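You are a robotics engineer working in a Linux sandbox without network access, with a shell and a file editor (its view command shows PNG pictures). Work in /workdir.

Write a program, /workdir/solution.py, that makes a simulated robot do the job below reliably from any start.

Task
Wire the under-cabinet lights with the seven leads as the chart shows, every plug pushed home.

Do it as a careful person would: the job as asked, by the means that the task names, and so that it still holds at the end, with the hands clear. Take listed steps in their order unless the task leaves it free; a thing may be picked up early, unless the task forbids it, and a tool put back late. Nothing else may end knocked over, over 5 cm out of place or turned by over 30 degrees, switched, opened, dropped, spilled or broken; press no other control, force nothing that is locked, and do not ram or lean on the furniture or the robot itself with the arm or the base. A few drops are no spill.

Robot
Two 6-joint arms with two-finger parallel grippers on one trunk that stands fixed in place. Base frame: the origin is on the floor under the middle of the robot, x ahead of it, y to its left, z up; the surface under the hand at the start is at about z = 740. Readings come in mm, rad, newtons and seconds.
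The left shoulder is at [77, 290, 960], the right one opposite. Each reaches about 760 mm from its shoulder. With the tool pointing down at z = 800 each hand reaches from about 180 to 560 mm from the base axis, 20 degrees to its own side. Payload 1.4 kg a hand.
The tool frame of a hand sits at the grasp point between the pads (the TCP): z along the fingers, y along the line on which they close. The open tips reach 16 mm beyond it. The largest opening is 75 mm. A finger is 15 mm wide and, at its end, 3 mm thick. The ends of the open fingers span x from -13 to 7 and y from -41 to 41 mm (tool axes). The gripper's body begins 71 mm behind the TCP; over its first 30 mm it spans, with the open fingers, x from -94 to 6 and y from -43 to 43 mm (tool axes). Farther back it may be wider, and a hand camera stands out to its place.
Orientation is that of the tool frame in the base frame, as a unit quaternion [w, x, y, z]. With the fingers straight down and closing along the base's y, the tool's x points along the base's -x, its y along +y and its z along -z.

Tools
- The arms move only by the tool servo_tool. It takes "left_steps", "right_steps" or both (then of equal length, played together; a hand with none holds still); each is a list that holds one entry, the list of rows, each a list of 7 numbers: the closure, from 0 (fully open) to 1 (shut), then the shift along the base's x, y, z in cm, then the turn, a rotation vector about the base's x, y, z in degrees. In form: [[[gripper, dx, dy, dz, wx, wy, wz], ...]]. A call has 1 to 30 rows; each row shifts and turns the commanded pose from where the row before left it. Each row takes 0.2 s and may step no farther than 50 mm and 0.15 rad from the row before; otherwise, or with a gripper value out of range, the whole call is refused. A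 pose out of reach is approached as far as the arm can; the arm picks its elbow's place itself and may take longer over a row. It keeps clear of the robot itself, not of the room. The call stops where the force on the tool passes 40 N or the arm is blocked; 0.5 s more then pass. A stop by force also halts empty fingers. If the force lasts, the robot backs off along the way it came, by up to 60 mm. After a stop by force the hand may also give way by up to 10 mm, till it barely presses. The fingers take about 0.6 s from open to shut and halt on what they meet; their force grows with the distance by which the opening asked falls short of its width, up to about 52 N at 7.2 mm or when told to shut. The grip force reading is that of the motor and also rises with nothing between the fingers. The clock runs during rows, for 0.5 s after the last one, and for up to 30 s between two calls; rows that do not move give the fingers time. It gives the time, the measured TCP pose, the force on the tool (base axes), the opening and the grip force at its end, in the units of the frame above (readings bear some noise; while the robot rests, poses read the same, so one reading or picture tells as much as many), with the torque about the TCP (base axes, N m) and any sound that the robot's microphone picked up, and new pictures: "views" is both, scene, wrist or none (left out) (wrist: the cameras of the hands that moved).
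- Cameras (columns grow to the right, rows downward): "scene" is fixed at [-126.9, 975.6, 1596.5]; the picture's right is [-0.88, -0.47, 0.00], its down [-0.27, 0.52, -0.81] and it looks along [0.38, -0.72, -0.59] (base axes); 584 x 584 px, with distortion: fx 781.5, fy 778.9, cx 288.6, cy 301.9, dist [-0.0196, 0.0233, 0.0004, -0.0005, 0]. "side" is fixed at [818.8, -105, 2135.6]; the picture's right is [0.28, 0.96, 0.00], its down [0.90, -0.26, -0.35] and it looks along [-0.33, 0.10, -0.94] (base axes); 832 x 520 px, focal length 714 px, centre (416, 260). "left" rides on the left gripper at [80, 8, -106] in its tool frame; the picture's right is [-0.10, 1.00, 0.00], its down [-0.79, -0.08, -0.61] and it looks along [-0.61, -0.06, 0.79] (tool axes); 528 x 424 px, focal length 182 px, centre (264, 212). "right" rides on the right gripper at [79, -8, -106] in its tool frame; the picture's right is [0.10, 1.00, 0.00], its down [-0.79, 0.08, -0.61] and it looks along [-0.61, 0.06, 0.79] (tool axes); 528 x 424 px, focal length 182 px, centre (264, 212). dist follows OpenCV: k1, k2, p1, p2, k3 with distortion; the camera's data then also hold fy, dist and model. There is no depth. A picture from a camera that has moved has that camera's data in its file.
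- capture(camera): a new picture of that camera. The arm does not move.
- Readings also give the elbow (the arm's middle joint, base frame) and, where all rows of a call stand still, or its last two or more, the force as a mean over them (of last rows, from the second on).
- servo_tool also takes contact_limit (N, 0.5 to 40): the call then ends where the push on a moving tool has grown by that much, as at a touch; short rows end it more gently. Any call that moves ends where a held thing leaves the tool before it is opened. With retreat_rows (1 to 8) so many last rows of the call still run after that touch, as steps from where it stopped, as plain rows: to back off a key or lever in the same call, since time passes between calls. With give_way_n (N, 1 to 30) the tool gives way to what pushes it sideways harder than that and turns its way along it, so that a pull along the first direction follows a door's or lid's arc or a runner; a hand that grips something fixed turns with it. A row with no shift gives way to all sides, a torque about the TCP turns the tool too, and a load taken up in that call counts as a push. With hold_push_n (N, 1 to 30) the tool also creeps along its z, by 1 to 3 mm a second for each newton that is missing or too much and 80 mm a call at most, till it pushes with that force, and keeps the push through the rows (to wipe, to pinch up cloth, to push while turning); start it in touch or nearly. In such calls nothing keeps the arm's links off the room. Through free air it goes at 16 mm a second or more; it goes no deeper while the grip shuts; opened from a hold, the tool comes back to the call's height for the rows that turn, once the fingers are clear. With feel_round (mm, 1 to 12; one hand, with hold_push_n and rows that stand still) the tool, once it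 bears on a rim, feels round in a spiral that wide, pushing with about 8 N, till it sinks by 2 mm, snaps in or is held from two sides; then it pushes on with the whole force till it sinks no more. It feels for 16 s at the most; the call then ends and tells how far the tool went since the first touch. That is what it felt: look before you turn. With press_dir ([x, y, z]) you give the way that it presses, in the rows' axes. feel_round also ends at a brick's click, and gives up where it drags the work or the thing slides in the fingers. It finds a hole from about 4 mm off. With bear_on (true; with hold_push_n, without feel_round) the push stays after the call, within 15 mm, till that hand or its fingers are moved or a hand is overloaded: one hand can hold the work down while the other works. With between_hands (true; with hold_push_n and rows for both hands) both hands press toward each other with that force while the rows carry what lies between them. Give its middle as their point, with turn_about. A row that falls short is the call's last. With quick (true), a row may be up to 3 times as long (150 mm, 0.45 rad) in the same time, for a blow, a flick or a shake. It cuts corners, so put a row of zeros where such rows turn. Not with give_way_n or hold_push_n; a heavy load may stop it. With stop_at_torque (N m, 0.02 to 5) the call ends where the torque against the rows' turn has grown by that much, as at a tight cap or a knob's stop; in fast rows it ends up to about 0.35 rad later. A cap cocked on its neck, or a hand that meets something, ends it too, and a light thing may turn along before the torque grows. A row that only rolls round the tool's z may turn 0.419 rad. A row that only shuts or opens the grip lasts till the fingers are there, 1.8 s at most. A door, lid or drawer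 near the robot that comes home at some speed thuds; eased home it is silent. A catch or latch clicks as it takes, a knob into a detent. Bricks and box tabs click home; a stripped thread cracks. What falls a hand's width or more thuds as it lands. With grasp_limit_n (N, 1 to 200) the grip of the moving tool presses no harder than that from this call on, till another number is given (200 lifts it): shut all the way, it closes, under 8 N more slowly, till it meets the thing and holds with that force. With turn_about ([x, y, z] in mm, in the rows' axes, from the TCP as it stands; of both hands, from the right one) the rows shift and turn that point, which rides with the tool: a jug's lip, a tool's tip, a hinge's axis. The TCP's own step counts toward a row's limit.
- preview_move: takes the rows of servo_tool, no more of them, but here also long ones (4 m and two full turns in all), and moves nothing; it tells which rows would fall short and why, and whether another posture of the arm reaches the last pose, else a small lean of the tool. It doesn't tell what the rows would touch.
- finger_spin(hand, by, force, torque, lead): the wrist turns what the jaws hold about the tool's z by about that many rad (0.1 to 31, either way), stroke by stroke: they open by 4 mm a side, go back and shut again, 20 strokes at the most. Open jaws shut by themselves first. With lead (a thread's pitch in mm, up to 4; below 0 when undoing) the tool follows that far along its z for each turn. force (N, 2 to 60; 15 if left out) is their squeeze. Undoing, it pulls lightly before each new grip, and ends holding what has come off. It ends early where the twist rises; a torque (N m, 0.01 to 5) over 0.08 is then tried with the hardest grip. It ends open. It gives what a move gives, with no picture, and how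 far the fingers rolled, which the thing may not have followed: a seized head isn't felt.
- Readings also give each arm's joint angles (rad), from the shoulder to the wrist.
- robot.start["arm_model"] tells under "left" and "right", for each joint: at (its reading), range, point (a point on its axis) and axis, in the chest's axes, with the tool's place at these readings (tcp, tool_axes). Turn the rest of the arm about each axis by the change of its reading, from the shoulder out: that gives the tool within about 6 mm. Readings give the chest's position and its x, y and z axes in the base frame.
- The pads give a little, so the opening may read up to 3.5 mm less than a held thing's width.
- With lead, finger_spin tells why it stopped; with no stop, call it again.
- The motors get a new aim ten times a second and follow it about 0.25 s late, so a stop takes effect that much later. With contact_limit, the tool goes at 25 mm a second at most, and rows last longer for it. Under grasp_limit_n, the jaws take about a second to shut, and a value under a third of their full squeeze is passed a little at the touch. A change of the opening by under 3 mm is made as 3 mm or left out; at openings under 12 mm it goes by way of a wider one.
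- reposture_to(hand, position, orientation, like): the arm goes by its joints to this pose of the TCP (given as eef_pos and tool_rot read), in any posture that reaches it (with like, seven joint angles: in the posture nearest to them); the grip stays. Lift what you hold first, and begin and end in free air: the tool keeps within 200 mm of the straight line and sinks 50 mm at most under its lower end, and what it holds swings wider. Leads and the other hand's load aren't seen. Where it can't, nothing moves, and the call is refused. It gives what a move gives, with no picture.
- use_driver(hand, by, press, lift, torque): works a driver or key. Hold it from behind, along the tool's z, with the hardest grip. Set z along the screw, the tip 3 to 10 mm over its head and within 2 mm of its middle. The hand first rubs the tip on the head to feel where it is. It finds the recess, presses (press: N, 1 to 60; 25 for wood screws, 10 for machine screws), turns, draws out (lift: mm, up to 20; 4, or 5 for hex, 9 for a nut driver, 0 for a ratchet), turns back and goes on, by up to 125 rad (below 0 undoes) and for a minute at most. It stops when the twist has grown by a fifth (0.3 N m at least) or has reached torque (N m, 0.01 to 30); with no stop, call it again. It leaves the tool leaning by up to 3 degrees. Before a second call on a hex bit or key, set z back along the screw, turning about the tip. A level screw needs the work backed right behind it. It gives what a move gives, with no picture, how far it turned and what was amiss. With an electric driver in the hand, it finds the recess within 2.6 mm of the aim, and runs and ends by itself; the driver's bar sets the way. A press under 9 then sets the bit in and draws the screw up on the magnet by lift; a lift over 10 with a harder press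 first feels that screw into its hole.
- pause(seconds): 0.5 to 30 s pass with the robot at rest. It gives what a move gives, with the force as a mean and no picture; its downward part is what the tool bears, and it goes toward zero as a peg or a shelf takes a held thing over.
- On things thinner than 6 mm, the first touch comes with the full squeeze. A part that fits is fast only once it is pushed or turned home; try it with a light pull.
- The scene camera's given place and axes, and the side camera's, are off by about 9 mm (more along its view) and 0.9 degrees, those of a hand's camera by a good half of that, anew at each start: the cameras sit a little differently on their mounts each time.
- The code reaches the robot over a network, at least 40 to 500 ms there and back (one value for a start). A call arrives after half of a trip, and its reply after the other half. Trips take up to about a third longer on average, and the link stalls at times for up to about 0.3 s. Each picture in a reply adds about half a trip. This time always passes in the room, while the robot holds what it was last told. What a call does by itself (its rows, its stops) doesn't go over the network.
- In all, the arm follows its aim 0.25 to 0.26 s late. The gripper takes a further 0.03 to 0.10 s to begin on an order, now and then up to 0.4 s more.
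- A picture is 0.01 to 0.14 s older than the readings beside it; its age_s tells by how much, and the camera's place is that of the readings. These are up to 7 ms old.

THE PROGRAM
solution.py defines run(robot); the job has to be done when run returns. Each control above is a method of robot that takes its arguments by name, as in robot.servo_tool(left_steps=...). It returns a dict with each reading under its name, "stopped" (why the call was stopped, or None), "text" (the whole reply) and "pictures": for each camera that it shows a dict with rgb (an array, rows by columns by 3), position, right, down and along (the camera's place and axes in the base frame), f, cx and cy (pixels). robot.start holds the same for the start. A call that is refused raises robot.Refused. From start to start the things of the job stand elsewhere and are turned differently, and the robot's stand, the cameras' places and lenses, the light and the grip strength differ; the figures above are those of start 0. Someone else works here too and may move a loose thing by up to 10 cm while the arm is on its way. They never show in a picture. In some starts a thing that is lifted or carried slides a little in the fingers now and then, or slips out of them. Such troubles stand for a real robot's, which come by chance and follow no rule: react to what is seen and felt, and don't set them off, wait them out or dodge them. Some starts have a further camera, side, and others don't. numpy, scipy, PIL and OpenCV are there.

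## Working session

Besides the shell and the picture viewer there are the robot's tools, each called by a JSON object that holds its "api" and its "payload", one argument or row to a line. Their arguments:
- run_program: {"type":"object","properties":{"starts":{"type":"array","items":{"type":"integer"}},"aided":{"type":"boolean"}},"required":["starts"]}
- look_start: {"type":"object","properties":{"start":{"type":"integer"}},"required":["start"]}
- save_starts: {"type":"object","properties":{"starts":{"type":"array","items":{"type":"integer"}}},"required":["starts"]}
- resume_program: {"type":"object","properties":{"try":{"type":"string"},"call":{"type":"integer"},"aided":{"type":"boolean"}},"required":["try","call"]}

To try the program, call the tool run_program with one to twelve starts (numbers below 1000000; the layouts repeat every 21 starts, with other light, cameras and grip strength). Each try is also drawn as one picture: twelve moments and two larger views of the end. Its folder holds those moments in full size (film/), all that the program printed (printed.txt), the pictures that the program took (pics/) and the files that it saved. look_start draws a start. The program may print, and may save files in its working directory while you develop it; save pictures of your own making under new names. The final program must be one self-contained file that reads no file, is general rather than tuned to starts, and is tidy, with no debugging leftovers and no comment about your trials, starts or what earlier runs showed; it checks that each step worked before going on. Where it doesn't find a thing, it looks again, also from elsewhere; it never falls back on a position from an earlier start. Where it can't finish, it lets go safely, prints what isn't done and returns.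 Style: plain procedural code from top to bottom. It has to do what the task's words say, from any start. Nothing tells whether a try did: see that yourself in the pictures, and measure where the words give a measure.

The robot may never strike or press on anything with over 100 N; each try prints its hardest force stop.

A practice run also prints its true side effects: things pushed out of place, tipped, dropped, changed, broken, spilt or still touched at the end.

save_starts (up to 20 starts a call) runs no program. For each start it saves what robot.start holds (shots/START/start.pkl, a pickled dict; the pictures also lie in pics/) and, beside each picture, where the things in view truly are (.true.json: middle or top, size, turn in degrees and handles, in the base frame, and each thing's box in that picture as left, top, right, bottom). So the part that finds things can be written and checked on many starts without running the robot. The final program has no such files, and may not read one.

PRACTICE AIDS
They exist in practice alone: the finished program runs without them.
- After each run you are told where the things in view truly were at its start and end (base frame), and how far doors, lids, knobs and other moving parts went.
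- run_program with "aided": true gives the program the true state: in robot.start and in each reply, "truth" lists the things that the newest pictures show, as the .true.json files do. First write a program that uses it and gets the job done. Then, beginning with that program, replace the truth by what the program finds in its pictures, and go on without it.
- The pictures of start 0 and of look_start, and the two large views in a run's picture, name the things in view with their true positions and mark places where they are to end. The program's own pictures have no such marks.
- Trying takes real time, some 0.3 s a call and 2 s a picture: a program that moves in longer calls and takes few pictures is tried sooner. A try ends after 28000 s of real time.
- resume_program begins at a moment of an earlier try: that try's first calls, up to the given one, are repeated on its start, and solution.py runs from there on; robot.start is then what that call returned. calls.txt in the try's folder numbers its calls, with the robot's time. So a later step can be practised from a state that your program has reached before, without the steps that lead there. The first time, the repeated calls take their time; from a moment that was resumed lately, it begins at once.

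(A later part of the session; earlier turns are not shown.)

```bash
cd /workdir && cat src/e_handling.py
```

```text
# ---------------------------------------------------------------- looking over the table

def find_batten(robot):
    """Looks at the batten from several poses, which also tells how each arm's readings err."""
    views = {hand: [] for hand in HANDS}
    poses = [(380, 130, 900, 0, 10), (330, 300, 900, 0, -5), (400, 400, 860, 15, 25), (400, 200, 850, -20, 35),
             (330, 330, 930, -30, 0), (360, 160, 880, -10, 15), (380, 260, 860, 20, 20), (300, 200, 900, 0, 20)]
    for x, y, z, yaw, tilt in poses * 2:
        reply = play(robot, {hand: [hand_pose([x, SIDE[hand] * y, z], SIDE[hand] * yaw, tilt)] for hand in HANDS},
                     rest=1, pictures=True)
        for hand in HANDS:
            views[hand].append(view_from(robot, hand, reply))
            (place_view if ARM[hand]["sightings"] else first_sighting)(views[hand][-1])
        if all(len(ARM[hand]["sightings"]) >= 5 for hand in HANDS):
            if all([measure_fingertips(hand, views[hand]) for hand in HANDS]):
                return True
    return False


def viewpoint(hand, place, tilt):
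    """A fingertip pose that puts the camera at or near this place, with this tilt or as little more as it takes."""
    inward = unit(np.r_[(from_base(hand, [60, 300 * SIDE[hand], 0]) - place)[:2], 0])
    for back in range(0, 200, 25):
        for more in range(0, 11 - tilt, 10):
            target = hand_pose([0, 0, 0], 0, tilt + more)
            target[:3, 3] = place + back * inward - (target @ inverse(ARM[hand]["tips"]))[:3, 3]
            if reading_for(hand, target)[2]:
                return target
    return parking(hand)


def survey(robot, turn):
    """Pictures of the whole table from both hands; each turn takes them from slightly other places."""
    middle = from_base("left", [400, 0, 740])[1]
    rows = {"left": np.linspace(440, middle + 10, 7), "right": np.linspace(middle - 10, -530, 7)}
    stray = np.random.default_rng(turn).uniform(-15, 15, (7, 2))
    order = range(7)
    if sum(abs(tips(hand)[1, 3] - rows[hand][0]) - abs(tips(hand)[1, 3] - rows[hand][-1]) for hand in HANDS) > 0:
        order = reversed(order)
    views = []
    for hand in HANDS:
        set_gap(hand, 13)
    for index in order:
        x, tilt = ((-125, -10), (-225, -20), (-140, 0))[(index + turn) % 3]
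        places = {hand: np.r_[stray[index] + [x, rows[hand][index]], 220] for hand in HANDS}
        reply = travel(robot, {hand: viewpoint(hand, places[hand], tilt) for hand in HANDS}, rest=1, pictures=True)
        views += [look(robot, hand, reply) for hand in HANDS]
    return [view for view in views if not view["doubtful"]]


# ---------------------------------------------------------------- taking a plug up and laying it down

ON_TABLE = np.diag(np.r_[2, 2, 0.5, 0.03, 0.02, 0.07] ** 2)
IN_HAND = np.r_[1.2, 0.5, 1.2, 0.01, 0.04, 0.015]


def grip_pose(plug, grip):
    """Where the fingertips go to take this plug."""
    place = carry_points(plug, [grip["shift"], 0, 0])
    return hand_pose(place + [0, 0, grip["height"] - BODY[2]], yaw_of(plug[:3, 0]) + grip["flip"], grip["tilt"])


def holds_plug(hand):
    return 11.5 < ARM[hand]["gap"] < 14.6


def let_go(robot, hand, gap=26):
    """Opens the fingers where they are and lifts them clear."""
    set_gap(hand, gap)
    play(robot, {hand: [ARM[hand]["tool"]]}, rest=1)
    now = tips(hand)
    move(robot, hand, shifted(now @ pose([0, 0, -12]), z=max(25, CLEAR_HEIGHT - 10 - now[2, 3])))


def hover(robot, hand, target, gap, **options):
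    """Brings the open hand above this pose, and the other one out of its way."""
    other = HANDS[hand == "left"]
    set_gap(hand, gap)
    return travel(robot, {hand: shifted(target, z=32), other: parking(other)}, rest=1, **options)


def close_at(robot, hand, target):
    """Goes down to this pose and shuts the fingers there."""
    move(robot, hand, shifted(target, z=16))
    settle(robot, hand, shifted(target, z=13), 2.0)
    play(robot, {hand: [nudged(ARM[hand]["aim"], offset(target, tips(hand)))]}, pace=8)
    settle(robot, hand, target, 1.2)
    set_gap(hand, 0)
    play(robot, {hand: [ARM[hand]["aim"]]}, rest=2)


def take_up(robot, hand, plug, grip):
    """Grips a lying plug; gives its pose in the fingertips' frame, or None if it isn't held."""
    reply = hover(robot, hand, grip_pose(plug["pose"], grip), grip["gap"], pictures=True)
    lying, share = fit_plug([look(robot, hand, reply)], plug["pose"], ON_TABLE, plug["colour"], (4, 3, 2, 2))
    if not reply["arrived"] or share < 0.3:
        return None
    close_at(robot, hand, grip_pose(lying, grip))
    if not holds_plug(hand):
        let_go(robot, hand, max(grip["gap"], ARM[hand]["gap"] + 6))
        return None
    held = inverse(tips(hand)) @ lying
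    axis = unit(held[:3, 0] * [1, 0, 1])
    across = np.array([0, np.sign(held[1, 1]), 0])
    return pose(held[:3, 3] * [1, 0, 1], np.c_[axis, across, np.cross(axis, across)])


def lay_down(robot, hand, held, place):
    """Lays the held plug on the table at this pose, coming in pin first so that its cable trails."""
    target = place @ inverse(held)
    if travel(robot, {hand: shifted(target, *(-30 * place[:2, 0]), 30)}, 60, pace=25)["arrived"]:
        move(robot, hand, shifted(target, z=8), shifted(target, z=-1), pace=15)


def within_reach(hand, place, yaw, tilt):
    """The fingertips at this place, with this tilt or as little more as it takes; None if none reaches it."""
    poses = (hand_pose(place, yaw, more) for more in np.arange(tilt, 91, 10))
    return next((target for target in poses if reading_for(hand, target)[2]), None)


def laying_path(hand, colour, tilt, landing, goal):
    """Fingertip poses that let a hanging lead down with its free plug at the landing, and then go on toward the goal."""
    high, x, y = CABLE_LENGTH[colour] + 95, landing[0] + 50, landing[1]
    stages = [((x, y, high), 45), ((x, y, high - 55), 35), ((x - 30, y, high - 150), 15),
              ((x - 30, (y + goal[1]) / 2, 180), 0), (((x - 30 + goal[0]) / 2, goal[1], 120), -15)]
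    path = [within_reach(hand, place, 0, tilt + more) for place, more in stages]
    return None if any(stage is None for stage in path) else path


def lift_out(robot, hand, path):
    """Lifts the held lead till it hangs free of all others, and lays it out anew on top of them."""
    now = tips(hand)
    yaw, tilt = yaw_and_tilt(hand, now)
    rise = [within_reach(hand, (-130, now[1, 3], z), part * yaw, tilt + more)
            for z, part, more in ((200, 0.6, 10), (310, 0.3, 25), (path[0][2, 3], 0, 45))]
    rise = [shifted(now, z=65)] + [stage for stage in rise if stage is not None]
    if not move(robot, hand, *rise, path[0], pace=24, rest=3)["arrived"]:
        travel(robot, {hand: shifted(now, z=65)}, pace=20)
        return False
    return move(robot, hand, *path[1:], pace=18)["arrived"]


def check_hold(robot, hand, held, colour, socket):
    """Looks at the held plug against the bare table, and gives its pose in the fingertips' frame anew."""
    target = pose([-85, SOCKETS[socket], 68], heading_axes(0, -25)) @ inverse(held)
    if not reading_for(hand, target)[2]:
        target = pose([-125, SOCKETS[socket], 62], heading_axes(0, -10)) @ inverse(held)
    reply = travel(robot, {hand: target}, 60, pace=25, rest=1, pictures=True)
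    if not reply["arrived"] or not holds_plug(hand):
        return None
    view = look(robot, hand, reply)
    guess = tips(hand) @ held
    axes = np.kron(np.eye(2), guess[:3, :3])
    seen, share = fit_plug([view], guess, axes @ np.diag(IN_HAND ** 2) @ axes.T, colour, (5, 3, 2, 2))
    return inverse(tips(hand)) @ seen if share > 0.3 else held


# ---------------------------------------------------------------- pushing a plug home

STIFFNESS = np.array([80, 80, 80, 10, 10, 10.0])
# Where the pin is aimed, in turn: aside of the socket's middle and above it.
AIMS = [(0, 1.3), (0, 1.3), (0, 3.2), (2.2, 1.3), (-2.2, 1.3), (0, -1.2)]


def press(robot, hand, target, forces):
    """Pushes along x with each force in turn (N). The joints are soft, so each is told to go beyond its
    place by just as much as it yields under that force: the hand then neither tips nor climbs."""
    angles = reading_for(hand, target)[1]
    axes, points, tool = chain(hand, angles)
    yielding = np.cross(axes, carry_points(tool, [7.4, 0, 13.5]) + [0, 0, 4] - points)[:, 0] / 1000 / STIFFNESS
    return play(robot, {hand: [chain(hand, angles + force * yielding)[2] for force in forces]}, pace=45)


def swell(force):
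    """Forces that rise to this one, stay about it for a moment and fall off again."""
    rise = list(np.linspace(0, force, int(np.ceil(abs(force) / 3.9)) + 1))
    return rise[1:] + [0.92 * force, force] + rise[-2::-1]


def pin_end(hand, held, colour, socket):
    """Where the end of the held plug's pin is, from the middle of the socket's mouth."""
    return carry_points(tips(hand) @ held, [PIN_END[colour], 0, 0]) - [0, SOCKETS[socket], SOCKET_Z]


def start_pin(robot, hand, held, colour, socket, aim):
    """Sets the pin into the mouth of the socket; tells whether the socket holds it against a light pull."""
    mouth = pose([-PIN_END[colour], SOCKETS[socket] + aim[0], SOCKET_Z + aim[1]]) @ inverse(held)
    reply = move(robot, hand, shifted(mouth, -56, 0, 5), shifted(mouth, -42), pace=12, rest=1, pictures=True)
    look(robot, hand, reply, held)
    if not (reply["arrived"] and holds_plug(hand)):
        return False
    move(robot, hand, shifted(mouth, -24), pace=6)
    if not creep(robot, hand, [shifted(mouth, x) for x in (-16, -10, -4, 6)], pace=3.0):
        return False
    depth, *aside = pin_end(hand, held, colour, socket) - [0, *aim]
    if np.linalg.norm(aside) > 3.5 and depth < 0:
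        return False
    press(robot, hand, shifted(mouth, 2), swell(11.5) + [-2.5, -2.5])
    return holds_plug(hand) and (ARM[hand]["snapped"] or pin_end(hand, held, colour, socket)[0] > -3)


def stays_in(robot, hand, home):
    """Tries the plug with a light pull."""
    before = tips(hand)[0, 3]
    press(robot, hand, home, [-2, -4, -4, -4])
    firm = holds_plug(hand) and tips(hand)[0, 3] > before - 5
    press(robot, hand, home, [0])
    return firm


def push_home(robot, hand, home, forces):
    """Pushes harder and harder till the plug snaps in; tells whether it has."""
    for force in forces:
        if ARM[hand]["snapped"] or not holds_plug(hand):
            break
        press(robot, hand, home, swell(force))
    return ARM[hand]["snapped"]


def grip_farther_back(robot, hand, home):
    """Takes a plug that stands in its socket by its rear, so that the fingers can't meet the unit before it is home."""
    target = shifted(home, SEATED_X - 7.5 - home[0, 3])
    set_gap(hand, 22)
    play(robot, {hand: [ARM[hand]["aim"]]}, rest=1)
    settle(robot, hand, target, 1.0, 3)
    set_gap(hand, 0)
    play(robot, {hand: [ARM[hand]["aim"]]}, rest=2)
    return shifted(target, 1.5)


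def plug_in(robot, hand, held, colour, socket):
    """Takes the held plug to its socket and pushes it home. Where that fails, the plug is clear of the socket."""
    seated = pose([SEATED_X, SOCKETS[socket], SOCKET_Z])
    for aim in AIMS:
        held = check_hold(robot, hand, held, colour, socket)
        if held is None:
            return False
        ARM[hand]["snapped"] = False
        if start_pin(robot, hand, held, colour, socket, aim):
            home = shifted(seated @ inverse(held), 0, *aim)
            if not push_home(robot, hand, home, (16, 20)) and stays_in(robot, hand, home):
                home = grip_farther_back(robot, hand, home)
                held = inverse(home) @ seated
                push_home(robot, hand, home, (16, 20, 24, 27))
            if ARM[hand]["snapped"] and stays_in(robot, hand, home):
                return True
            press(robot, hand, shifted(home, -20), swell(-14))
        if not holds_plug(hand):
            return False
        move(robot, hand, shifted(tips(hand), -25, 0, 20))
    return False
```

```bash
cd /workdir && cat src/f_plan.py; cat trace_.py build.py stub.py ed.py sc.py lg.sh fn.sh
```

```text
# ---------------------------------------------------------------- how to take a plug, and where to lay it

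TILTS = (35, 40, 30, 45)
LEAST_ROOM = -2.5
FAILED_GRIPS = []


def cable_points(path):
    return np.linspace(path[:-1], path[1:], 3, endpoint=False).reshape(-1, 3)


def obstacles(leads, plugs):
    """Balls (x, y, z, radius) that stand for these leads' cables and these plugs, seated ones with a margin."""
    balls, along = [np.zeros((0, 4))], np.arange(-22, 23, 2.0)
    for points in [cable_points(lead["path"]) for lead in leads if lead["path"] is not None]:
        balls.append(np.c_[points, np.full(len(points), 2.0)])
    for plug in plugs:
        radii = np.where(np.abs(along) < 8, 7.5, 3.5) + 4 * bool(plug["socket"])
        balls.append(np.c_[carry_points(plug["pose"], np.outer(along, [1, 0, 0])), radii])
    return np.vstack(balls)


def without(things, *these):
    return [thing for thing in things if not any(thing is this for this in these)]


def clearance(balls, place):
    """How free the table is round this place, from 0 to 45; plugs and raised cables count from farther off."""
    apart = np.linalg.norm(balls[:, :2] - place[:2], axis=1)
    return np.min(np.where(balls[:, 2] + balls[:, 3] > 9, apart, 25 + apart), initial=45)


def room_for(plug, grip, balls):
    """By how much the fingers miss what lies round the plug (mm; below 0 where they'd meet or pinch it)."""
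    target = grip_pose(plug, grip)
    along, across, up = ((balls[:, :3] - target[:3, 3]) @ heading_axes(yaw_of(plug[:3, 0]) + grip["flip"])).T
    radius, above = balls[:, 3], np.maximum(up, 0)
    behind = -along - 2 - above * np.tan(np.radians(grip["tilt"]))
    ahead = along - 6 - above * np.tan(np.radians(48 - grip["tilt"]))
    beside = np.abs(across) - grip["gap"] / 2 - 3 - 0.3 * above
    return np.min(np.max([behind, ahead, beside, -up], 0) - radius, initial=4.0)


def best_grip(plug, balls, tilt, flip=0, shifts=(-5, -7, -3)):
    """The grip at this tilt that leaves the fingers most room. It lies toward the plug's rear,
    since the fingers would otherwise meet the unit before the plug is home."""
    balls = balls[np.linalg.norm(balls[:, :2] - plug[:2, 3], axis=1) < 70]
    grips = [{"tilt": tilt, "flip": flip, "shift": shift, "height": height, "gap": gap}
             for shift in shifts for height in (3, 6.5) for gap in (27, 21)]
    for grip in grips:
        grip["room"] = room_for(plug, grip, balls)
        grip["worth"] = grip["room"] - 0.4 * abs(grip["shift"] - shifts[0]) - 0.45 * (grip["height"] - 3) \
            - 0.15 * (27 - grip["gap"])
    return max(grips, key=lambda grip: grip["worth"])


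def direct_way(plug, socket, balls):
    """A hand and a grip with which a plug at this pose goes straight to the socket; None if there is none."""
    for hand in sorted(HANDS, key=lambda hand: SIDE[hand] * (from_base(hand, [500, 0, 740])[1] - SOCKETS[socket])):
        for tilt in TILTS:
            if reading_for(hand, hand_pose([0, SOCKETS[socket], SOCKET_Z - 4], 0, tilt))[2]:
                grip = best_grip(plug, balls, tilt)
                if grip["room"] > LEAST_ROOM and reachable(hand, grip_pose(plug, grip)):
                    return hand, grip
    return None


def any_ways(plug, balls):
    """All hands and grips that take a plug at this pose, the best first."""
    ways = []
    for tilt, flip in ((35, 0), (20, 0), (0, 0), (0, 180), (20, 180), (35, 180)):
        grip = best_grip(plug, balls, tilt, flip, (-2, 2, -6, 6))
        ways += [(hand, grip) for hand in HANDS if grip["room"] > LEAST_ROOM and reachable(hand, grip_pose(plug, grip))]
    return sorted(ways, key=lambda way: -min(way[1]["room"], 1))


def handy(place, socket, spread):
    """Whether a plug goes straight to the socket from here, even if it lies turned by this much."""
    return all(direct_way(place @ pose(axes=heading_axes(turn)), socket, np.zeros((0, 4))) for turn in (spread, -spread))


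def resting_place(job, ways, balls):
    """One of these ways, and a free place where it can lay the plug down, to go to its socket from there."""
    plug, partner, aim, places = job["plug"], job["partner"], SOCKETS[job["socket"]], []
    for x in (-85, -110, -135, -160):
        for y in np.arange(min(plug["pose"][1, 3], aim) - 100, max(plug["pose"][1, 3], aim) + 100, 20):
            for yaw in (0, 25, -25, 50, -50):
                place = pose([x, y, BODY[2]], heading_axes(yaw))
                if not job["tethered"] or span(place, partner["pose"]) < CABLE_LENGTH[plug["colour"]] - 60:
                    cost = 0.02 * abs(y - aim) + 0.02 * abs(x + 110) + 0.06 * abs(yaw) - 0.5 * clearance(balls, place[:3, 3])
                    places.append((cost, place))
    for _, place in sorted(places, key=lambda entry: entry[0]):
        way = next((way for way in ways if reachable(way[0], grip_pose(place, way[1]))), None)
        if way and handy(place, job["socket"], 20):
            return way, place
    return None, None


def landing_for(job, way, goal, balls):
    """Where to let down the free plug of a lead that is carried to this goal, and the hand's path for that."""
    aim, options = SOCKETS[job["other socket"]], []
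    for x in (-115, -140, -165):
        for aside in np.r_[45:151:15, -45:-151:-15]:
            landing = pose([x, goal[1] + aside, BODY[2]], heading_axes(np.sign(aside) * 45))
            cost = 0.04 * (abs(landing[1, 3] - aim) + abs(aside)) - 0.05 * x - clearance(balls, landing[:3, 3])
            options.append((cost + 12 * (aside * (aim - SOCKETS[job["socket"]]) < 0), landing))
    options.sort(key=lambda option: option[0])
    for choosy in (True, False):
        for _, landing in options[:12] if choosy else options:
            path = laying_path(way[0], job["plug"]["colour"], way[1]["tilt"], landing[:2, 3], goal)
            if path and (not choosy or handy(landing, job["other socket"], 15)):
                return landing, path
    return None, None


# ---------------------------------------------------------------- what to do next

def failures_at(plug):
    return sum(np.linalg.norm(place - plug["pose"][:3, 3]) < 15 for place in FAILED_GRIPS)


def buried_by(join, plugs):
    """How many of these plugs the loop of a finished join is likely to come to lie on."""
    left, right = SOCKETS[join[1]], SOCKETS[join[2]]
    depth = 38 + (CABLE_LENGTH[join[0]] - 0.6 * (left - right)) / 2.1
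    return sum(ramp(plug["pose"][1, 3], right - 40, right) * ramp(-plug["pose"][1, 3], -left - 40, -left)
               * ramp(plug["pose"][0, 3], -depth - 50, -depth) for plug in plugs)


def lies_ready(scene, lead, partner, socket):
    """Whether one plug of this lead gets to the socket without dragging the other or hooking a finished lead."""
    finished = [other for other in scene["leads"] if all(plug["socket"] for plug in other["plugs"])]
    if any(other["path"] is None for other in finished + [lead]):
        return False
    own, loops = obstacles([lead], lead["plugs"]), obstacles(finished, [])
    apart = np.min(np.linalg.norm(own[::2, None, :2] - loops[None, ::2, :2], axis=2), initial=np.inf)
    return apart > 6 and span(partner["pose"], pose([SEATED_X, SOCKETS[socket], SOCKET_Z])) < CABLE_LENGTH[lead["colour"]] - 130


def half_done():
    """For each join with one plug in: the socket that has it and the one that waits."""
    return [(first, second) for join in JOINS for first, second in (join[1:], join[:0:-1])
            if first in TAKEN and second not in TAKEN]


def finishing_jobs(scene):
    """The free plugs of leads whose other plug is in, as far as the cables between them can be told for sure."""
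    jobs, waiting = [], dict(half_done())
    for lead in scene["leads"]:
        sure = lead["margin"] > 8 and (lead["cost"] < 80 or scene["complete"][lead["colour"]])
        for plug, partner in (lead["plugs"], lead["plugs"][::-1]):
            if sure and partner["socket"] in waiting:
                jobs.append({"plug": plug, "partner": partner, "lead": lead, "socket": waiting[partner["socket"]],
                             "tethered": True, "lift": False, "burden": 0.0})
    return jobs


def opening_jobs(scene, colour):
    """The plugs of this colour that could begin a join. Leads go to the joins in the order in which they lie."""
    jobs, loose = [], [plug for plug in scene["plugs"] if not plug["socket"]]
    joins = [join for join in JOINS if join[0] == colour and join[1] not in TAKEN]
    leads = [lead for lead in scene["leads"] if lead["colour"] == colour and not lead["plugs"][0]["socket"]]
    paired = [plug for lead in leads for plug in lead["plugs"]]
    leads += [{"colour": colour, "plugs": [plug, plug], "path": None} for plug in without(loose, *paired)
              if plug["colour"] == colour]
    leads.sort(key=lambda lead: -sum(plug["pose"][1, 3] for plug in lead["plugs"]))
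    for rank, lead in enumerate(leads if joins else ()):
        plugs = sorted(lead["plugs"], key=lambda plug: -plug["pose"][1, 3])
        ways = {join: SOCKETS[join[1]] + SOCKETS[join[2]] - sum(plug["pose"][1, 3] for plug in plugs) for join in joins}
        join = joins[rank] if len(leads) == len(joins) else min(joins, key=lambda join: abs(ways[join]))
        for end, side in ((0, 0), (1, 1), (0, 1), (1, 0)):
            plug, partner, socket = plugs[end], plugs[1 - end], join[1 + side]
            lift = end != side or not lies_ready(scene, lead, partner, socket)
            burden = buried_by(join, without(loose, *plugs)) + 3 * (lead["path"] is None) + 0.6 * lift + 0.3 * (end != side)
            burden += 0.4 * ((ways[join] > 0) == bool(side)) + 1.0 * (not handy(plug["pose"], socket, 0))
            jobs.append({"plug": plug, "partner": partner, "lead": lead, "socket": socket, "other socket": join[2 - side],
                         "tethered": False, "lift": lift, "burden": burden})
    return jobs


def open_jobs(scene):
    """What could be done now, the most promising first. A lead that is begun is finished before the next."""
    jobs = finishing_jobs(scene) if half_done() else [job for colour in COLOURS for job in opening_jobs(scene, colour)]
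    for job in jobs:
        job["balls"] = obstacles(scene["leads"], without(scene["plugs"], job["plug"]))
        room = best_grip(job["plug"]["pose"], job["balls"], TILTS[0])["room"]
        job["burden"] += 4 * ramp(-room, -2, 2) + 5 * failures_at(job["plug"])
    return sorted(jobs, key=lambda job: job["burden"])


def work_on(robot, scene, job):
    """Plugs one plug in, or brings it to where that can be done; False if there is no way to begin."""
    plug, socket = job["plug"], job["socket"]
    others = obstacles(without(scene["leads"], job["lead"]), without(scene["plugs"], plug, job["partner"]))
    way, place = direct_way(plug["pose"], socket, job["balls"]), None
    if way is None:
        way, place = resting_place(job, any_ways(plug["pose"], job["balls"]), others if job["lift"] else job["balls"])
    if way is None or failures_at(plug) >= 2:
        return False
    hand, grip = way
    held = take_up(robot, hand, plug, grip)
    if held is None:
        FAILED_GRIPS.append(plug["pose"][:3, 3])
        return True
    free = True
    if job["lift"] and not grip["flip"]:
        landing, path = landing_for(job, way, (-85, SOCKETS[socket]) if place is None else place[:2, 3], others)
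        if path:
            free = lift_out(robot, hand, path)
            job["partner"]["pose"] = landing
            job["balls"] = np.vstack([others, obstacles([], [job["partner"]])])
    if free and place is None and plug_in(robot, hand, held, plug["colour"], socket):
        TAKEN[socket] = plug["colour"]
        plug.update(seated_plug(socket))
    elif holds_plug(hand):
        if place is None and free:
            place = resting_place(job, [way], job["balls"])[1]
        plug["pose"] = plug["pose"] if place is None or not free else place
        lay_down(robot, hand, held, plug["pose"])
    let_go(robot, hand)
    return True


def draw_out(robot, scene, plug):
    """Takes this plug's cable by a free stretch and draws it toward the table's edge, so that a free plug which can't
    be seen or gripped comes to lie in the open: this one, or the far one if this one is seated."""
    whole, tethered = CABLE_LENGTH[plug["colour"]], bool(plug["socket"])
    first, last = (int(length / STRIDE) for length in ((whole - 150, whole - 55) if tethered else (45, 150)))
    path = path_to(search_cable(cable_costs(scene["volume"], plug["colour"]), plug["pose"], last + 1), 0)
    balls = obstacles(scene["leads"], scene["plugs"])
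    own = np.linalg.norm(balls[:, None, :2] - cable_points(path)[:, :2], axis=2).min(1) < 3.5
    balls, options = balls[~own | (balls[:, 3] > 2)], []
    for index in range(first, last + 1):
        run = (path[index + 1] - path[index - 1]) * (1 if tethered else -1)
        spot = pose(path[index], heading_axes(yaw_of(run)))
        for tilt, flip in ((15, 0), (0, 0), (0, 180), (15, 180)):
            grip = {"tilt": tilt, "flip": flip, "shift": 0, "height": 5, "gap": 20}
            worth = room_for(spot, grip, balls) - 0.15 * abs(index - (last - 5 if tethered else first + 5)) - 0.01 * flip
            worth -= 4 * failures_at({"pose": spot}) + 0.2 * path[index, 2]
            options += [(worth, index, hand, grip_pose(spot, grip)) for hand in HANDS if path[index, 0] > TABLE_EDGE + 10]
    for _, index, hand, target in sorted(options, key=lambda option: -option[0]):
        middle, reach = (plug["pose"][1, 3], index * STRIDE - 20) if tethered else (path[index, 1], 230)
        yaw, ends = yaw_and_tilt(hand, target)[0], []
        for y in sorted(middle + np.arange(-80, 81, 20), key=lambda y: 0.03 * abs(y - path[index, 1]) - clearance(balls, [-120, y])):
            x = max(-38 - np.sqrt(reach ** 2 - (y - middle) ** 2), -245)
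            ends.append([hand_pose([x + 125, y, 70], yaw / 2, 10), hand_pose([x, y, 14], yaw / 2, 10)])
        stages = reachable(hand, target) and next((end for end in ends if all(reachable(hand, at) for at in end)), None)
        if stages:
            FAILED_GRIPS.append(path[index])
            if hover(robot, hand, target, 20)["arrived"]:
                close_at(robot, hand, target)
                if 1 < ARM[hand]["gap"] < 6:
                    move(robot, hand, shifted(target, z=55), *stages, pace=18)
                let_go(robot, hand)
            return True
    return False


def wire_up(robot, leads=()):
    """Looks over the table and does the next job, till all plugs are in or nothing helps any more."""
    views, idle = [], 0
    for turn in range(60):
        views = survey(robot, turn) + (views[:14] if idle else [])
        scene = read_scene(views, leads)
        leads = scene["leads"]
        if len(TAKEN) == 2 * len(JOINS) or idle > 4:
            return
        jobs = open_jobs(scene)
        stuck = [seated_plug(socket) for socket, _ in half_done()] or [job["plug"] for job in jobs]
        busy = any(work_on(robot, scene, job) for job in jobs) or (idle and any(draw_out(robot, scene, plug) for plug in stuck))
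        idle = 0 if busy else idle + 1


def run(robot):
    set_up_arms(robot.start)
    TAKEN.clear()
    FAILED_GRIPS.clear()
    if not find_batten(robot):
        print("Not done: the batten with the lights wasn't found; no lead is plugged in.")
        return
    wire_up(robot)
    travel(robot, {hand: parking(hand) for hand in HANDS})
    for colour, first, second in JOINS:
        if first not in TAKEN or second not in TAKEN:
            print(f"Not done: the {colour} lead from {first} to {second}.")
"""dev harness: wraps functions of the built module, logs to log.txt, saves scenes and states"""
from dev import *
import functools, traceback
LOG=None; ROB=None; N=[0]; OPT={'limit':99,'base':0}
def log(*a):
    global LOG
    if LOG is None: LOG=open('log.txt','w')
    print(f"[{ROB.n+OPT['base']} {ROB.t:.0f}s]",*a,file=LOG,flush=True)
def r1(x): return np.round(np.asarray(x,float),1).tolist()
def wrapf(name,after=None,before=None):
    f=getattr(S,name)
    def g(*a,**k):
        if before: before(*a,**k)
        r=f(*a,**k)
        if after: after(r,*a,**k)
        return r
    setattr(S,name,g)
def draw_scene(scene,path,views=None):
    vol=scene['volume']; top=(vol*(1-LEVELS/150)[:,None,None,None]).max(0); im=np.clip(top@np.array([[255,255,255],[255,90,0],[0,0,255.]]),0,255)*.7
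    im=cv2.resize(im.astype(np.uint8),None,fx=2,fy=2); px=lambda p:np.rint(cells_of(p)*2+.5).astype(np.int32)
    for k,l in enumerate(scene['leads']):
        col=(90,90,90) if all(p['socket'] for p in l['plugs']) else [(0,255,0),(0,255,255),(255,0,255),(255,255,0),(0,128,255)][k%5]
        if l['path'] is not None: cv2.polylines(im,[px(l['path'])],False,col,1)
        for p in l['plugs']: cv2.circle(im,tuple(px(p['pose'][:3,3]).tolist()),4,col,-1)
    for p in scene['plugs']: cv2.line(im,*map(tuple,px(carry_points(p['pose'],[(0,0,0),(22,0,0)])).tolist()),(0,0,255),2)
    cv2.imwrite(path,im[::-1,::-1][:,40:-40])
def pl(p): return f"{p['socket']}" if p['socket'] else f"({p['pose'][0,3]:.0f},{p['pose'][1,3]:.0f},{p['pose'][2,3]:.0f} {yaw_of(p['pose'][:3,0]):.0f}d s{p['score']:.2f} t{p['tail']:.2f})"
class Stop(Exception): pass
class Rob(Rec):
    t=0
    def __getattr__(s,k):
        f=getattr(s.r,k)
        def g(**a):
            r=f(**a); s.n+=1; s.last=r; s.t=r.get('t',s.t)
            ex=[l for l in r['text'].split('\n') if not l.startswith(('left','right','chest','t:','stops so','stopped','taken')) and l]
            if r.get('stopped') or ex: log('  !',r.get('stopped') or '',*ex)
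            return r
        return g
def truth_near(place):
    if 'truth' not in ROB.last: return ''
    off=(ARM['left']['errors'][:2]+ARM['right']['errors'][:2])/2; off=OPT.get('off',off)
    T=[(np.array(t['centre'])+np.r_[off,-740],t['yaw']+90,t['tilt']) for t in ROB.last['truth'] if 'plug' in t['name']]
    if not T: return ''
    t=min(T,key=lambda t:np.linalg.norm(t[0]-place)); return f'truth {r1(t[0])} {t[1:]}' if np.linalg.norm(t[0]-place)<40 else ''
def desc(M): return f"{r1(M[:3,3])} ypr {r1(Rotation.from_matrix(M[:3,:3]).as_euler('ZYX',degrees=True)*[1,-1,1])}"
def inhand(held): return f"{r1(held[:3,3])} ang {np.degrees(np.arctan2(held[2,0],-held[0,0])):.1f}"
def install(robot):
    global ROB; ROB=Rob(robot); ROB.last=robot.start
    def b_survey(robot,turn):
        pickle.dump((ARM,dict(TAKEN),list(S.FAILED_GRIPS),OPT.get('leads',())),open(f"state{ROB.n+OPT['base']}.pkl",'wb'))
        if N[0]>=OPT['limit']: raise Stop
    def a_scene(scene,views,earlier):
        N[0]+=1; OPT['leads']=scene['leads']; draw_scene(scene,f'scene{N[0]:02}.png')
        pickle.dump(([{k:(cv2.imencode('.png',np.rint(x).astype(np.uint8))[1] if k=='image' else x) for k,x in v.items() if k in('hand','image','gap','camera')} for v in views[:14]],dict(TAKEN),earlier,{h:{k:x for k,x in ARM[h].items() if k!='sightings'} for h in HANDS}),open(f'scene{N[0]:02}.pkl','wb'))
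        log(f'SCENE {N[0]}',''.join(c[:3]+'? ' for c in COLOURS if not scene['complete'][c]),' | '.join(f"{l['colour'][:3]} {pl(l['plugs'][0])}-{pl(l['plugs'][1])} c{l['cost']:.0f} m{min(l['margin'],999):.0f}" for l in scene['leads'] if sum(bool(p['socket']) for p in l['plugs'])==1 or l['cost']>60 or l['margin']<25))
    wrapf('survey',before=b_survey); wrapf('read_scene',a_scene)
    def b_work(robot,scene,job): OPT['job']=f"JOB {job['plug']['colour']} {pl(job['plug'])} -> {job['socket']} b{job['burden']:.1f}"+' lift'*bool(job['lift'])
    wrapf('work_on',lambda r,*a:None if r else log('  noway',OPT['job'][4:]),b_work)
    wrapf('take_up',before=lambda *a:log(OPT['job']))
    wrapf('lay_down',before=lambda robot,hand,held,place:log('  lay',desc(place)))
    wrapf('landing_for',lambda r,*a:log('  landing',r[1] and desc(r[0])))
    wrapf('lift_out',lambda r,*a:None if r else log('  LIFT FAILED'))
    wrapf('draw_out',lambda r,robot,scene,plug:log('JOB draw_out',pl(plug),r))
    wrapf('close_at',lambda r,robot,hand,target:log('    closed',hand,desc(tips(hand)),'gap',ARM[hand]['gap']))
    wrapf('grip_farther_back',lambda r,*a:log('  REGRIP'))
    wrapf('stays_in',lambda r,*a:None if r else log('  LOOSE'))
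    wrapf('still_seated',lambda r,v,socket:None if r else log('  LOST',socket))
    wrapf('place_view',lambda r,v:log('  poor view',v['hand'],v['matched']) if v['matched'][0]<.55*v['matched'][1] else None)
    def a_play(r,robot,paths,*a,**k):
        if r['stopped'] is True: log('  OUT OF REACH',[l for l in r['text'].split('\n') if 'out of reach' in l][0][55:])
        if not r['arrived'] and not r['stopped'] and k.get('pace')!=45: log('  lagging',[r1(offset(ARM[h]['aim'],ARM[h]['tool'])[:3]) for h in paths])
    wrapf('play',a_play)
    def a_fit(r,views,guess,spread,colour,*a):
        if a: log('    fit share %.2f'%r[1],'moved',r1(offset(r[0],guess)*[1,1,1,57,57,57]),desc(r[0]),truth_near(r[0][:3,3]))
    wrapf('fit_plug',a_fit)
    wrapf('take_up',lambda r,robot,hand,plug,grip:log('  take',hand,{k:round(float(v),1) for k,v in grip.items()},'gap',ARM[hand]['gap'],'FAILED' if r is None else inhand(r)))
    def b_start(robot,hand,held,colour,socket,aside): OPT['pin']=(held,colour,socket)
    def pin(hand):
        held,colour,socket=OPT['pin']; M=tips(hand)@held; return f"pin {r1(carry_points(M,[PIN_END[colour],0,0])-[0,SOCKETS[socket],SOCKET_Z])} ypr {r1(Rotation.from_matrix(M[:3,:3]).as_euler('ZYX',degrees=True)*[1,-1,1])} F {r1(ARM[hand]['force'])} gap {ARM[hand]['gap']}"
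    def b_press(robot,hand,target,forces):
        if max(forces)==11.5: log('    touch',pin(hand))
    wrapf('press',lambda r,robot,hand,target,forces:log('    press',max(forces),min(forces),pin(hand)))
    wrapf('settle',lambda r,robot,hand,target,within,tries=2:log('    settled %.1f'%r,r1(offset(tips(hand),target)[:3])) if within<1.3 else None)
    wrapf('creep',lambda r,robot,hand,targets,**k:log('    crept',pin(hand),'' if r else 'HELD BACK'))
    wrapf('start_pin',lambda r,*a:None if r else log('  MISSED'),b_start)
    wrapf('plug_in',lambda r,robot,hand,held,colour,socket:log('  plug_in',socket,'ok' if r else 'FAILED'))
    return ROB
def go(robot,limit=99,state=None):
    OPT['limit']=limit; rob=install(robot); t=time.time()
    try:
        if state:
            OPT['base']=int(state.split('state')[-1][:-4]); a,tk,nd,leads=pickle.load(open(state,'rb')); ARM.update(a); TAKEN.update(tk); S.FAILED_GRIPS.extend(nd); S.wire_up(rob,leads)
        else: S.run(rob)
    except Stop: pass
    except Exception: log(traceback.format_exc()); print(traceback.format_exc()[-600:])
    print('taken',len(TAKEN),'scenes',N[0],'real %.0f'%(time.time()-t))
import glob,sys
def text(upto='z'): return ''.join(open(f).read() for f in sorted(glob.glob('/workdir/src/*.py')) if f.split('/')[-1][0]<=upto)
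def module(upto='z'):
    import types; m=types.ModuleType('sol'); src=text(upto); open('/tmp/sol_dev.py','w').write(src); exec(compile(src,'/tmp/sol_dev.py','exec'),m.__dict__); return m
import sys; sys.path.insert(0,'/workdir')
import trace_ as T
def run(robot): T.go(robot,limit=26)
def sub(path,old,new):
    path='/workdir/'+path; s=open(path).read(); assert s.count(old)==1,(path,old[:60],s.count(old)); open(path,'w').write(s.replace(old,new))
def between(path,first,last,new):
    path='/workdir/'+path; s=open(path).read(); a=s.index(first); b=len(s) if last is None else s.index(last,a); open(path,'w').write(s[:a]+new+s[b:])
A,B,C,D,E,F=('src/'+n for n in ('a_core.py','b_batten.py','c_motion.py','d_leads.py','e_handling.py','f_plan.py'))
"""offline helpers for saved scenes"""
from trace_ import *
def load_scene(path):
    V,tk,earlier,A=pickle.load(open(path,'rb')); ARM.update(A); TAKEN.clear(); TAKEN.update(tk)
    for v in V:
        v['image']=cv2.imdecode(v['image'],1).astype(np.float32); v['clear']=clear_of_gripper(v['hand'],v['gap'])
    return V,earlier
def brief(scene):
    return ''.join(c[:3]+'? ' for c in COLOURS if not scene['complete'][c])+' | '.join(f"{l['colour'][:3]} {pl(l['plugs'][0])}-{pl(l['plugs'][1])} c{l['cost']:.0f} m{min(l['margin'],999):.0f}" for l in scene['leads'])
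#!/bin/bash
# compact job-level log
grep -v 'fit share\|press\|settled\|crept\|heard: snap$\|SCENE\|blocked\|closed\|lagging\|!  taken' runs/$1/log.txt | sed -e "s/{'tilt': \([0-9]*\).0, 'flip': \([0-9]*\).0, 'shift': \([-0-9]*\).0, 'height': \([0-9.]*\), 'gap': \([0-9]*\).0, 'room': \([-0-9.]*\), 'worth': [-0-9.]*}/t\1 f\2 s\3 h\4 g\5 r\6/" -e 's/; the commanded pose.*//' -e 's/ s[0-9.]* t[0-9.]*)/)/' -e 's/ [0-9]*s\]/]/' -e 's/ \[[-0-9., ]*\] ang.*//' -e 's/t35 f0 s-5 h3.0 g27 r4.0//' -e 's/ gap 13.[0-9]//' -e 's/, 7.0\] ypr \[\([-0-9]*\).*/ \1d]/' -e 's/plug_in .* ok/OK/' -e 's/take \(.\)[a-z]*/\1/' -e 's/ b[0-9][0-9.]*//' -e 's/landing/land/' | cut -c1-${2:-110} | tr '\n' ' ' | sed -e 's/\[[0-9]*\]   */; /g' -e 's/\[\([0-9]*\)\] JOB/\n\1/g' -e 's/  */ /g'; echo
f () 
{ 
    awk -v a=$2 -v b=$3 '{n=substr($1,2)+0; if(n>=a&&n<=b)print}' runs/$1/log.txt | sed -e 's/; the commanded pose is now the measured one//' -e 's/(the readings.*measured one//' -e 's/ [0-9]*s\]/]/' -e 's/stopped in row/r/' -e 's/ gap 13.[0-9]//' | cut -c1-${4:-130}
}
```

```bash
cd /workdir && cat sm.py ps.py exp2.py t16.py dev.py; ls runs/023_start22 runs/024* ; ./lg.sh 023_start22
```

```text
import sys,cv2,numpy as np
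run=sys.argv[1]; ims=[]
for n in sys.argv[2:]:
    im=cv2.imread(f'/workdir/runs/{run}/scene{int(n):02}.png')[:440]; im=cv2.resize(im,None,fx=.62,fy=.62,interpolation=cv2.INTER_AREA); cv2.putText(im,n,(5,20),0,.7,(255,255,255),2); ims.append(im)
if len(ims)%2: ims.append(ims[0]*0)
cv2.imwrite('/workdir/v/a.png',np.vstack([np.hstack(ims[i:i+2]) for i in range(0,len(ims),2)]))
"""push statistics: per attempt, the pin's path and where it snapped"""
import sys,re
for run in sys.argv[1:]:
    out=''
    for l in open(f'/workdir/runs/{run}/log.txt'):
        m=re.search(r'JOB (\w+).*-> (.*?) b\d',l)
        if m: out+=f"\n{l[1:].split()[0]} {m[1][:3]} {m[2]}:"
        m=re.search(r'take (\w).*gap [\d.]+ \[([-\d.]+), [-\d.]+, ([-\d.]+)\] ang (.*)',l)
        if m: out+=f' {m[1]} h{m[2]},{m[3]}'
        m=re.search(r'crept pin \[(.*?)\]',l)
        if m: out+=f" ({m[1].replace(' ','')})"
        m=re.search(r'press ([\d.]+) [-\d.]+ pin \[([-\d.]+)',l)
        if m and float(m[1])>0: out+=f' {float(m[1]):.0f}>{m[2]}'
        if 'snap' in l: out+=' *'
        for k,v in (('MISSED','X'),('REGRIP','RG'),('FAILED','FAIL'),('LOOSE','LOOSE'),('HELD BACK','HB'),('passed its limit','STOP')):
            if k in l: out+=' '+v
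    print(run,out)
import trace_ as T
from trace_ import *
def tr(robot,place):
    r=robot.capture(camera='scene')
    P=[t for t in r['truth'] if 'plug' in t['name']]
    if not P: return None
    t=min(P,key=lambda t:np.linalg.norm(np.array(t['centre'])+np.r_[ARM['left']['errors'][:2],-740]-place)); return t['centre'],t['yaw'],t['tilt']
def pressw(robot,hand,target,steps,**o):
    """steps: (force,pitch,yaw)"""
    path=[]; pin=target[:3,3]+[18,0,4]
    for f,p,y in steps:
        tg=pose(pin)@pose(axes=heading_axes(y,p))@pose(-pin)@target
        angles=reading_for(hand,tg)[1]; axes,points,tool=chain(hand,angles)
        yl=np.cross(axes,carry_points(tool,[7.4,0,13.5])+[0,0,4]-points)[:,0]/1000/STIFFNESS
        path.append(chain(hand,angles+f*yl)[2])
    return play(robot,{hand:path},pace=48,**o)
def wig(force,amp,n=14,per=7):
    rise=list(np.linspace(0,force,int(np.ceil(force/3.9))+1))
    return [(f,0,0) for f in rise[1:]]+[(force,amp*np.sin(2*np.pi*k/per),amp*np.cos(2*np.pi*k/per)*(k>0)) for k in range(n)]+[(f,0,0) for f in rise[::-1]]
def shower(robot,hand,held,colour,socket):
    def show(tag,reply):
        M=tips(hand)@held
        print(tag,r1(carry_points(M,[PIN_END[colour],0,0])-[0,SOCKETS[socket],41]),r1(Rotation.from_matrix(M[:3,:3]).as_euler('ZYX',degrees=True)*[1,-1,1]),r1(ARM[hand]['force']),'SNAP'*('snap' in reply['text']),(reply['stopped'] or '')[:17],(reply['stopped'] or '')[30:55],tr(robot,np.array([-14,SOCKETS[socket],41])))
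        return 'snap' in reply['text']
    return show
from sc import *
for st,n in [(0,1),(3,1),(5,1),(11,1),(5,8),(5,9),(0,12)]:
    V,e=load_scene(f'runs/013_start{st}/scene{n:02}.pkl'); t=time.time(); scene=S.read_scene(V,e); t1=time.time(); jobs=S.open_jobs(scene); t2=time.time()
    print(st,n,len(TAKEN),'%.1f %.1f'%(t1-t,t2-t1),' | '.join(f"{j['plug']['colour'][:3]} {pl(j['plug'])[:14]} {j['socket']} {j['burden']:.1f} {'L'*bool(j['lift'])}" for j in jobs[:4]))
    for job in jobs:
        if job['lift']:
            others=obstacles(without(scene["leads"], job["lead"]), without(scene["plugs"], job['plug'], job["partner"])); t=time.time()
            way,place=direct_way(job['plug']['pose'],job['socket'],job['balls']),None
            if way is None: way,place=resting_place(job,any_ways(job['plug']['pose'],job['balls']),others)
            if way and (place is not None and job['plug']['colour']=='black'):
                l,p=landing_for(job,way,(-85,SOCKETS[job['socket']]) if place is None else place[:2,3],others)
                print('   ',job['socket'],way[0],place is not None and desc(place),p and desc(l),'%.1f'%(time.time()-t))
import sys,pickle,time; sys.path.insert(0,'/workdir')
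import numpy as np, cv2, build
np.set_printoptions(suppress=True,linewidth=200,precision=2)
S=build.module(); globals().update({k:v for k,v in S.__dict__.items() if k[0]!='_'})
class Rec:
    def __init__(s,robot): s.r=robot; s.start=robot.start; s.Refused=robot.Refused; s.log=[('start',{},robot.start)]; s.n=0
    def __getattr__(s,k):
        f=getattr(s.r,k)
        def g(**a):
            r=f(**a); s.n+=1; s.log.append((k,a,r)); s.last=r; return r
        return g
def boot(robot):
    set_up_arms(robot.start); V={h:[] for h in HANDS}
    for k,(x,y,z,yaw,tilt) in enumerate([(380,130,900,0,10),(330,300,900,0,-5),(400,400,860,15,25),(400,200,850,-20,35),(330,330,930,-30,0)]):
        r=play(robot,{h:[hand_pose([x,SIDE[h]*y,z],SIDE[h]*yaw,tilt)] for h in HANDS},rest=1,pictures=True)
        for h in HANDS:
            v=view_from(robot,h,r); V[h].append(v)
            if not ARM[h]['sightings']: first_sighting(v)
            else: place_view(v)
    for h in HANDS: print(h,[v['matched'] for v in V[h]],measure_fingertips(h,V[h]),ARM[h]['errors'][:3])
    return V
def snap(robot): pickle.dump((ARM,dict(TAKEN)),open(f'state{robot.n}.pkl','wb')); print('snap',robot.n)
def restore(robot,path):
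    a,t=pickle.load(open(path,'rb')); ARM.update(a); TAKEN.update(t)
def tplugs(r,b):
    return [(t['name'],np.array(t['centre'])-[*b,740],t['yaw']+90,t['tilt']) for t in r['truth'] if 'plug' in t['name']]
def say(robot,h,tag=''):
    r=robot.last; print(robot.n,tag,'t',r.get('t'),'tips',tips(h)[:3,3],'aim-tool',offset(ARM[h]['aim'],ARM[h]['tool'])[:3],'F',r[h+'_contact_force'],'gap',r[h+'_finger_gap'],r[h+'_grip_force'],r['stopped'],{k:v for k,v in r.items() if not any(s in k for s in('left','right','chest','pictures','text','truth','stopped')) and k!='t'})
runs/023_start22:
calls.txt
film
film.png
log.txt
pics
printed.txt
scene01.pkl
scene01.png
scene02.pkl
scene02.png
scene03.pkl
scene03.png
scene04.pkl
scene04.png
scene05.pkl
scene05.png
scene06.pkl
scene06.png
scene07.pkl
scene07.png
scene08.pkl
scene08.png
scene09.pkl
scene09.png
scene10.pkl
scene10.png
scene11.pkl
scene11.png
scene12.pkl
scene12.png
scene13.pkl
scene13.png
scene14.pkl
scene14.png
scene15.pkl
scene15.png
scene16.pkl
scene16.png
scene17.pkl
scene17.png
scene18.pkl
scene18.png
scene19.pkl
scene19.png
scene20.pkl
scene20.png
scene21.pkl
scene21.png
scene22.pkl
scene22.png
scene23.pkl
scene23.png
scene24.pkl
scene24.png
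scene25.pkl
scene25.png
scene26.pkl
scene26.png
solution.py
state105.pkl
state180.pkl
state240.pkl
state271.pkl
state298.pkl
state332.pkl
state357.pkl
state394.pkl
state420.pkl
state43.pkl
state446.pkl
state481.pkl
state488.pkl
state495.pkl
state5.pkl
state513.pkl
state528.pkl
state547.pkl
state564.pkl
state576.pkl
state590.pkl
state604.pkl
state618.pkl
state630.pkl
state643.pkl
state658.pkl
state68.pkl

runs/024_start22:
calls.txt
film
film.png
pics
printed.txt
solution.py

12 white (-156,283,8 -4d) -> 2 OUT ; l ; REGRIP ; OK 
50 white (-139,345,7 60d) -> 1 IN ; l ; OK 
75 white (-189,-383,7 7d) -> 4 OUT ; r ; REGRIP ; OK 
112 white (-164,-462,6 -73d) -> 5 IN ; r ; MISSED ; MISSED ; MISSED ; MISSED ; MISSED ; REGRIP ; plug_in 5 IN FAILED ; lay [-110.0, -421.9 0d] 
187 white (-88,-430,7 -29d) -> 5 IN ; r ; MISSED ; MISSED ; MISSED ; MISSED ; MISSED ; OK 
247 white (-64,-235,7 -5d) -> 4 IN ; r ; MISSED ; OK 
278 white (-54,-180,7 24d) -> 3 OUT ; r ; OK 
305 white (-66,-13,7 -26d) -> hub B ; r ; MISSED ; OK 
339 white (-42,-90,7 14d) -> 3 IN ; r t40 f0 s-7 h3.0 g27 r0.7 ; OK 
364 blue (-47,105,6 -10d) -> hub SWITCH ; l ; REGRIP ; OK 
401 blue (-79,26,6 66d) -> touch switch ; r ; OK 
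427 white (-184,141,7 12d) -> 2 IN lift ; l ; land [-115.0, 203.0 -45d] ; OK 
453 white (-102,201,7 -35d) -> hub A ; l ; REGRIP ; OK 
504 black (-130,-281,7 27d) -> hub DC lift ; r t35 f0 s-7 h3.0 g21 r2.5 gap 21.1 FAILED 
520 black (-125,-278,7 32d) -> hub DC lift ; r t35 f0 s-7 h3.0 g21 r1.5 gap 21.1 FAILED 
535 black (-148,-288,7 -6d) -> hub DC lift ; r t35 f0 s-5 h6.5 g21 r3.0 ; land [-140.0, 65.0 45d] ; ! stopped in row 14 (right hand): the force on the tool passed its limit at 46 N (the readings are fro ; LIFT FAILED ; lay [-147.8, -287.7, 6.9] ypr [-6.4, 0.8, -2.1] 
554 black (-202,-295,8 -148d) -> driver DC lift ; r t0 f180 s6 h6.5 g21 r3.0 ; lay [-135.0, 64.6 -25d] 
574 black (-142,66,8 -31d) -> driver DC lift ; l gap 27.0 FAILED 
588 black (-184,-42,7 -136d) -> driver DC lift ; l gap 27.0 FAILED 
602 black (-142,67,7 -31d) -> driver DC lift ; l gap 27.0 FAILED 
616 black (-184,-42,5 -136d) -> driver DC lift ; l gap 27.0 FAILED ; noway black (-142,65,7 -31d) -> driver DC lift ; noway black (-183,-43,6 -134d) -> driver DC lift ; noway black (-183,-43,6 -134d) -> hub DC lift ; noway black (-142,65,7 -31d) -> hub DC lift ; noway black (-142,65,7 -32d) -> driver DC lift ; noway black (-183,-43,8 -134d) -> driver DC lift ; noway black (-183,-43,8 -134d) -> hub DC lift ; noway black (-142,65,7 -32d) -> hub DC lift 
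643 draw_out (-142,65,7 -32d) True ; doubtful view right (6, 67) 
```

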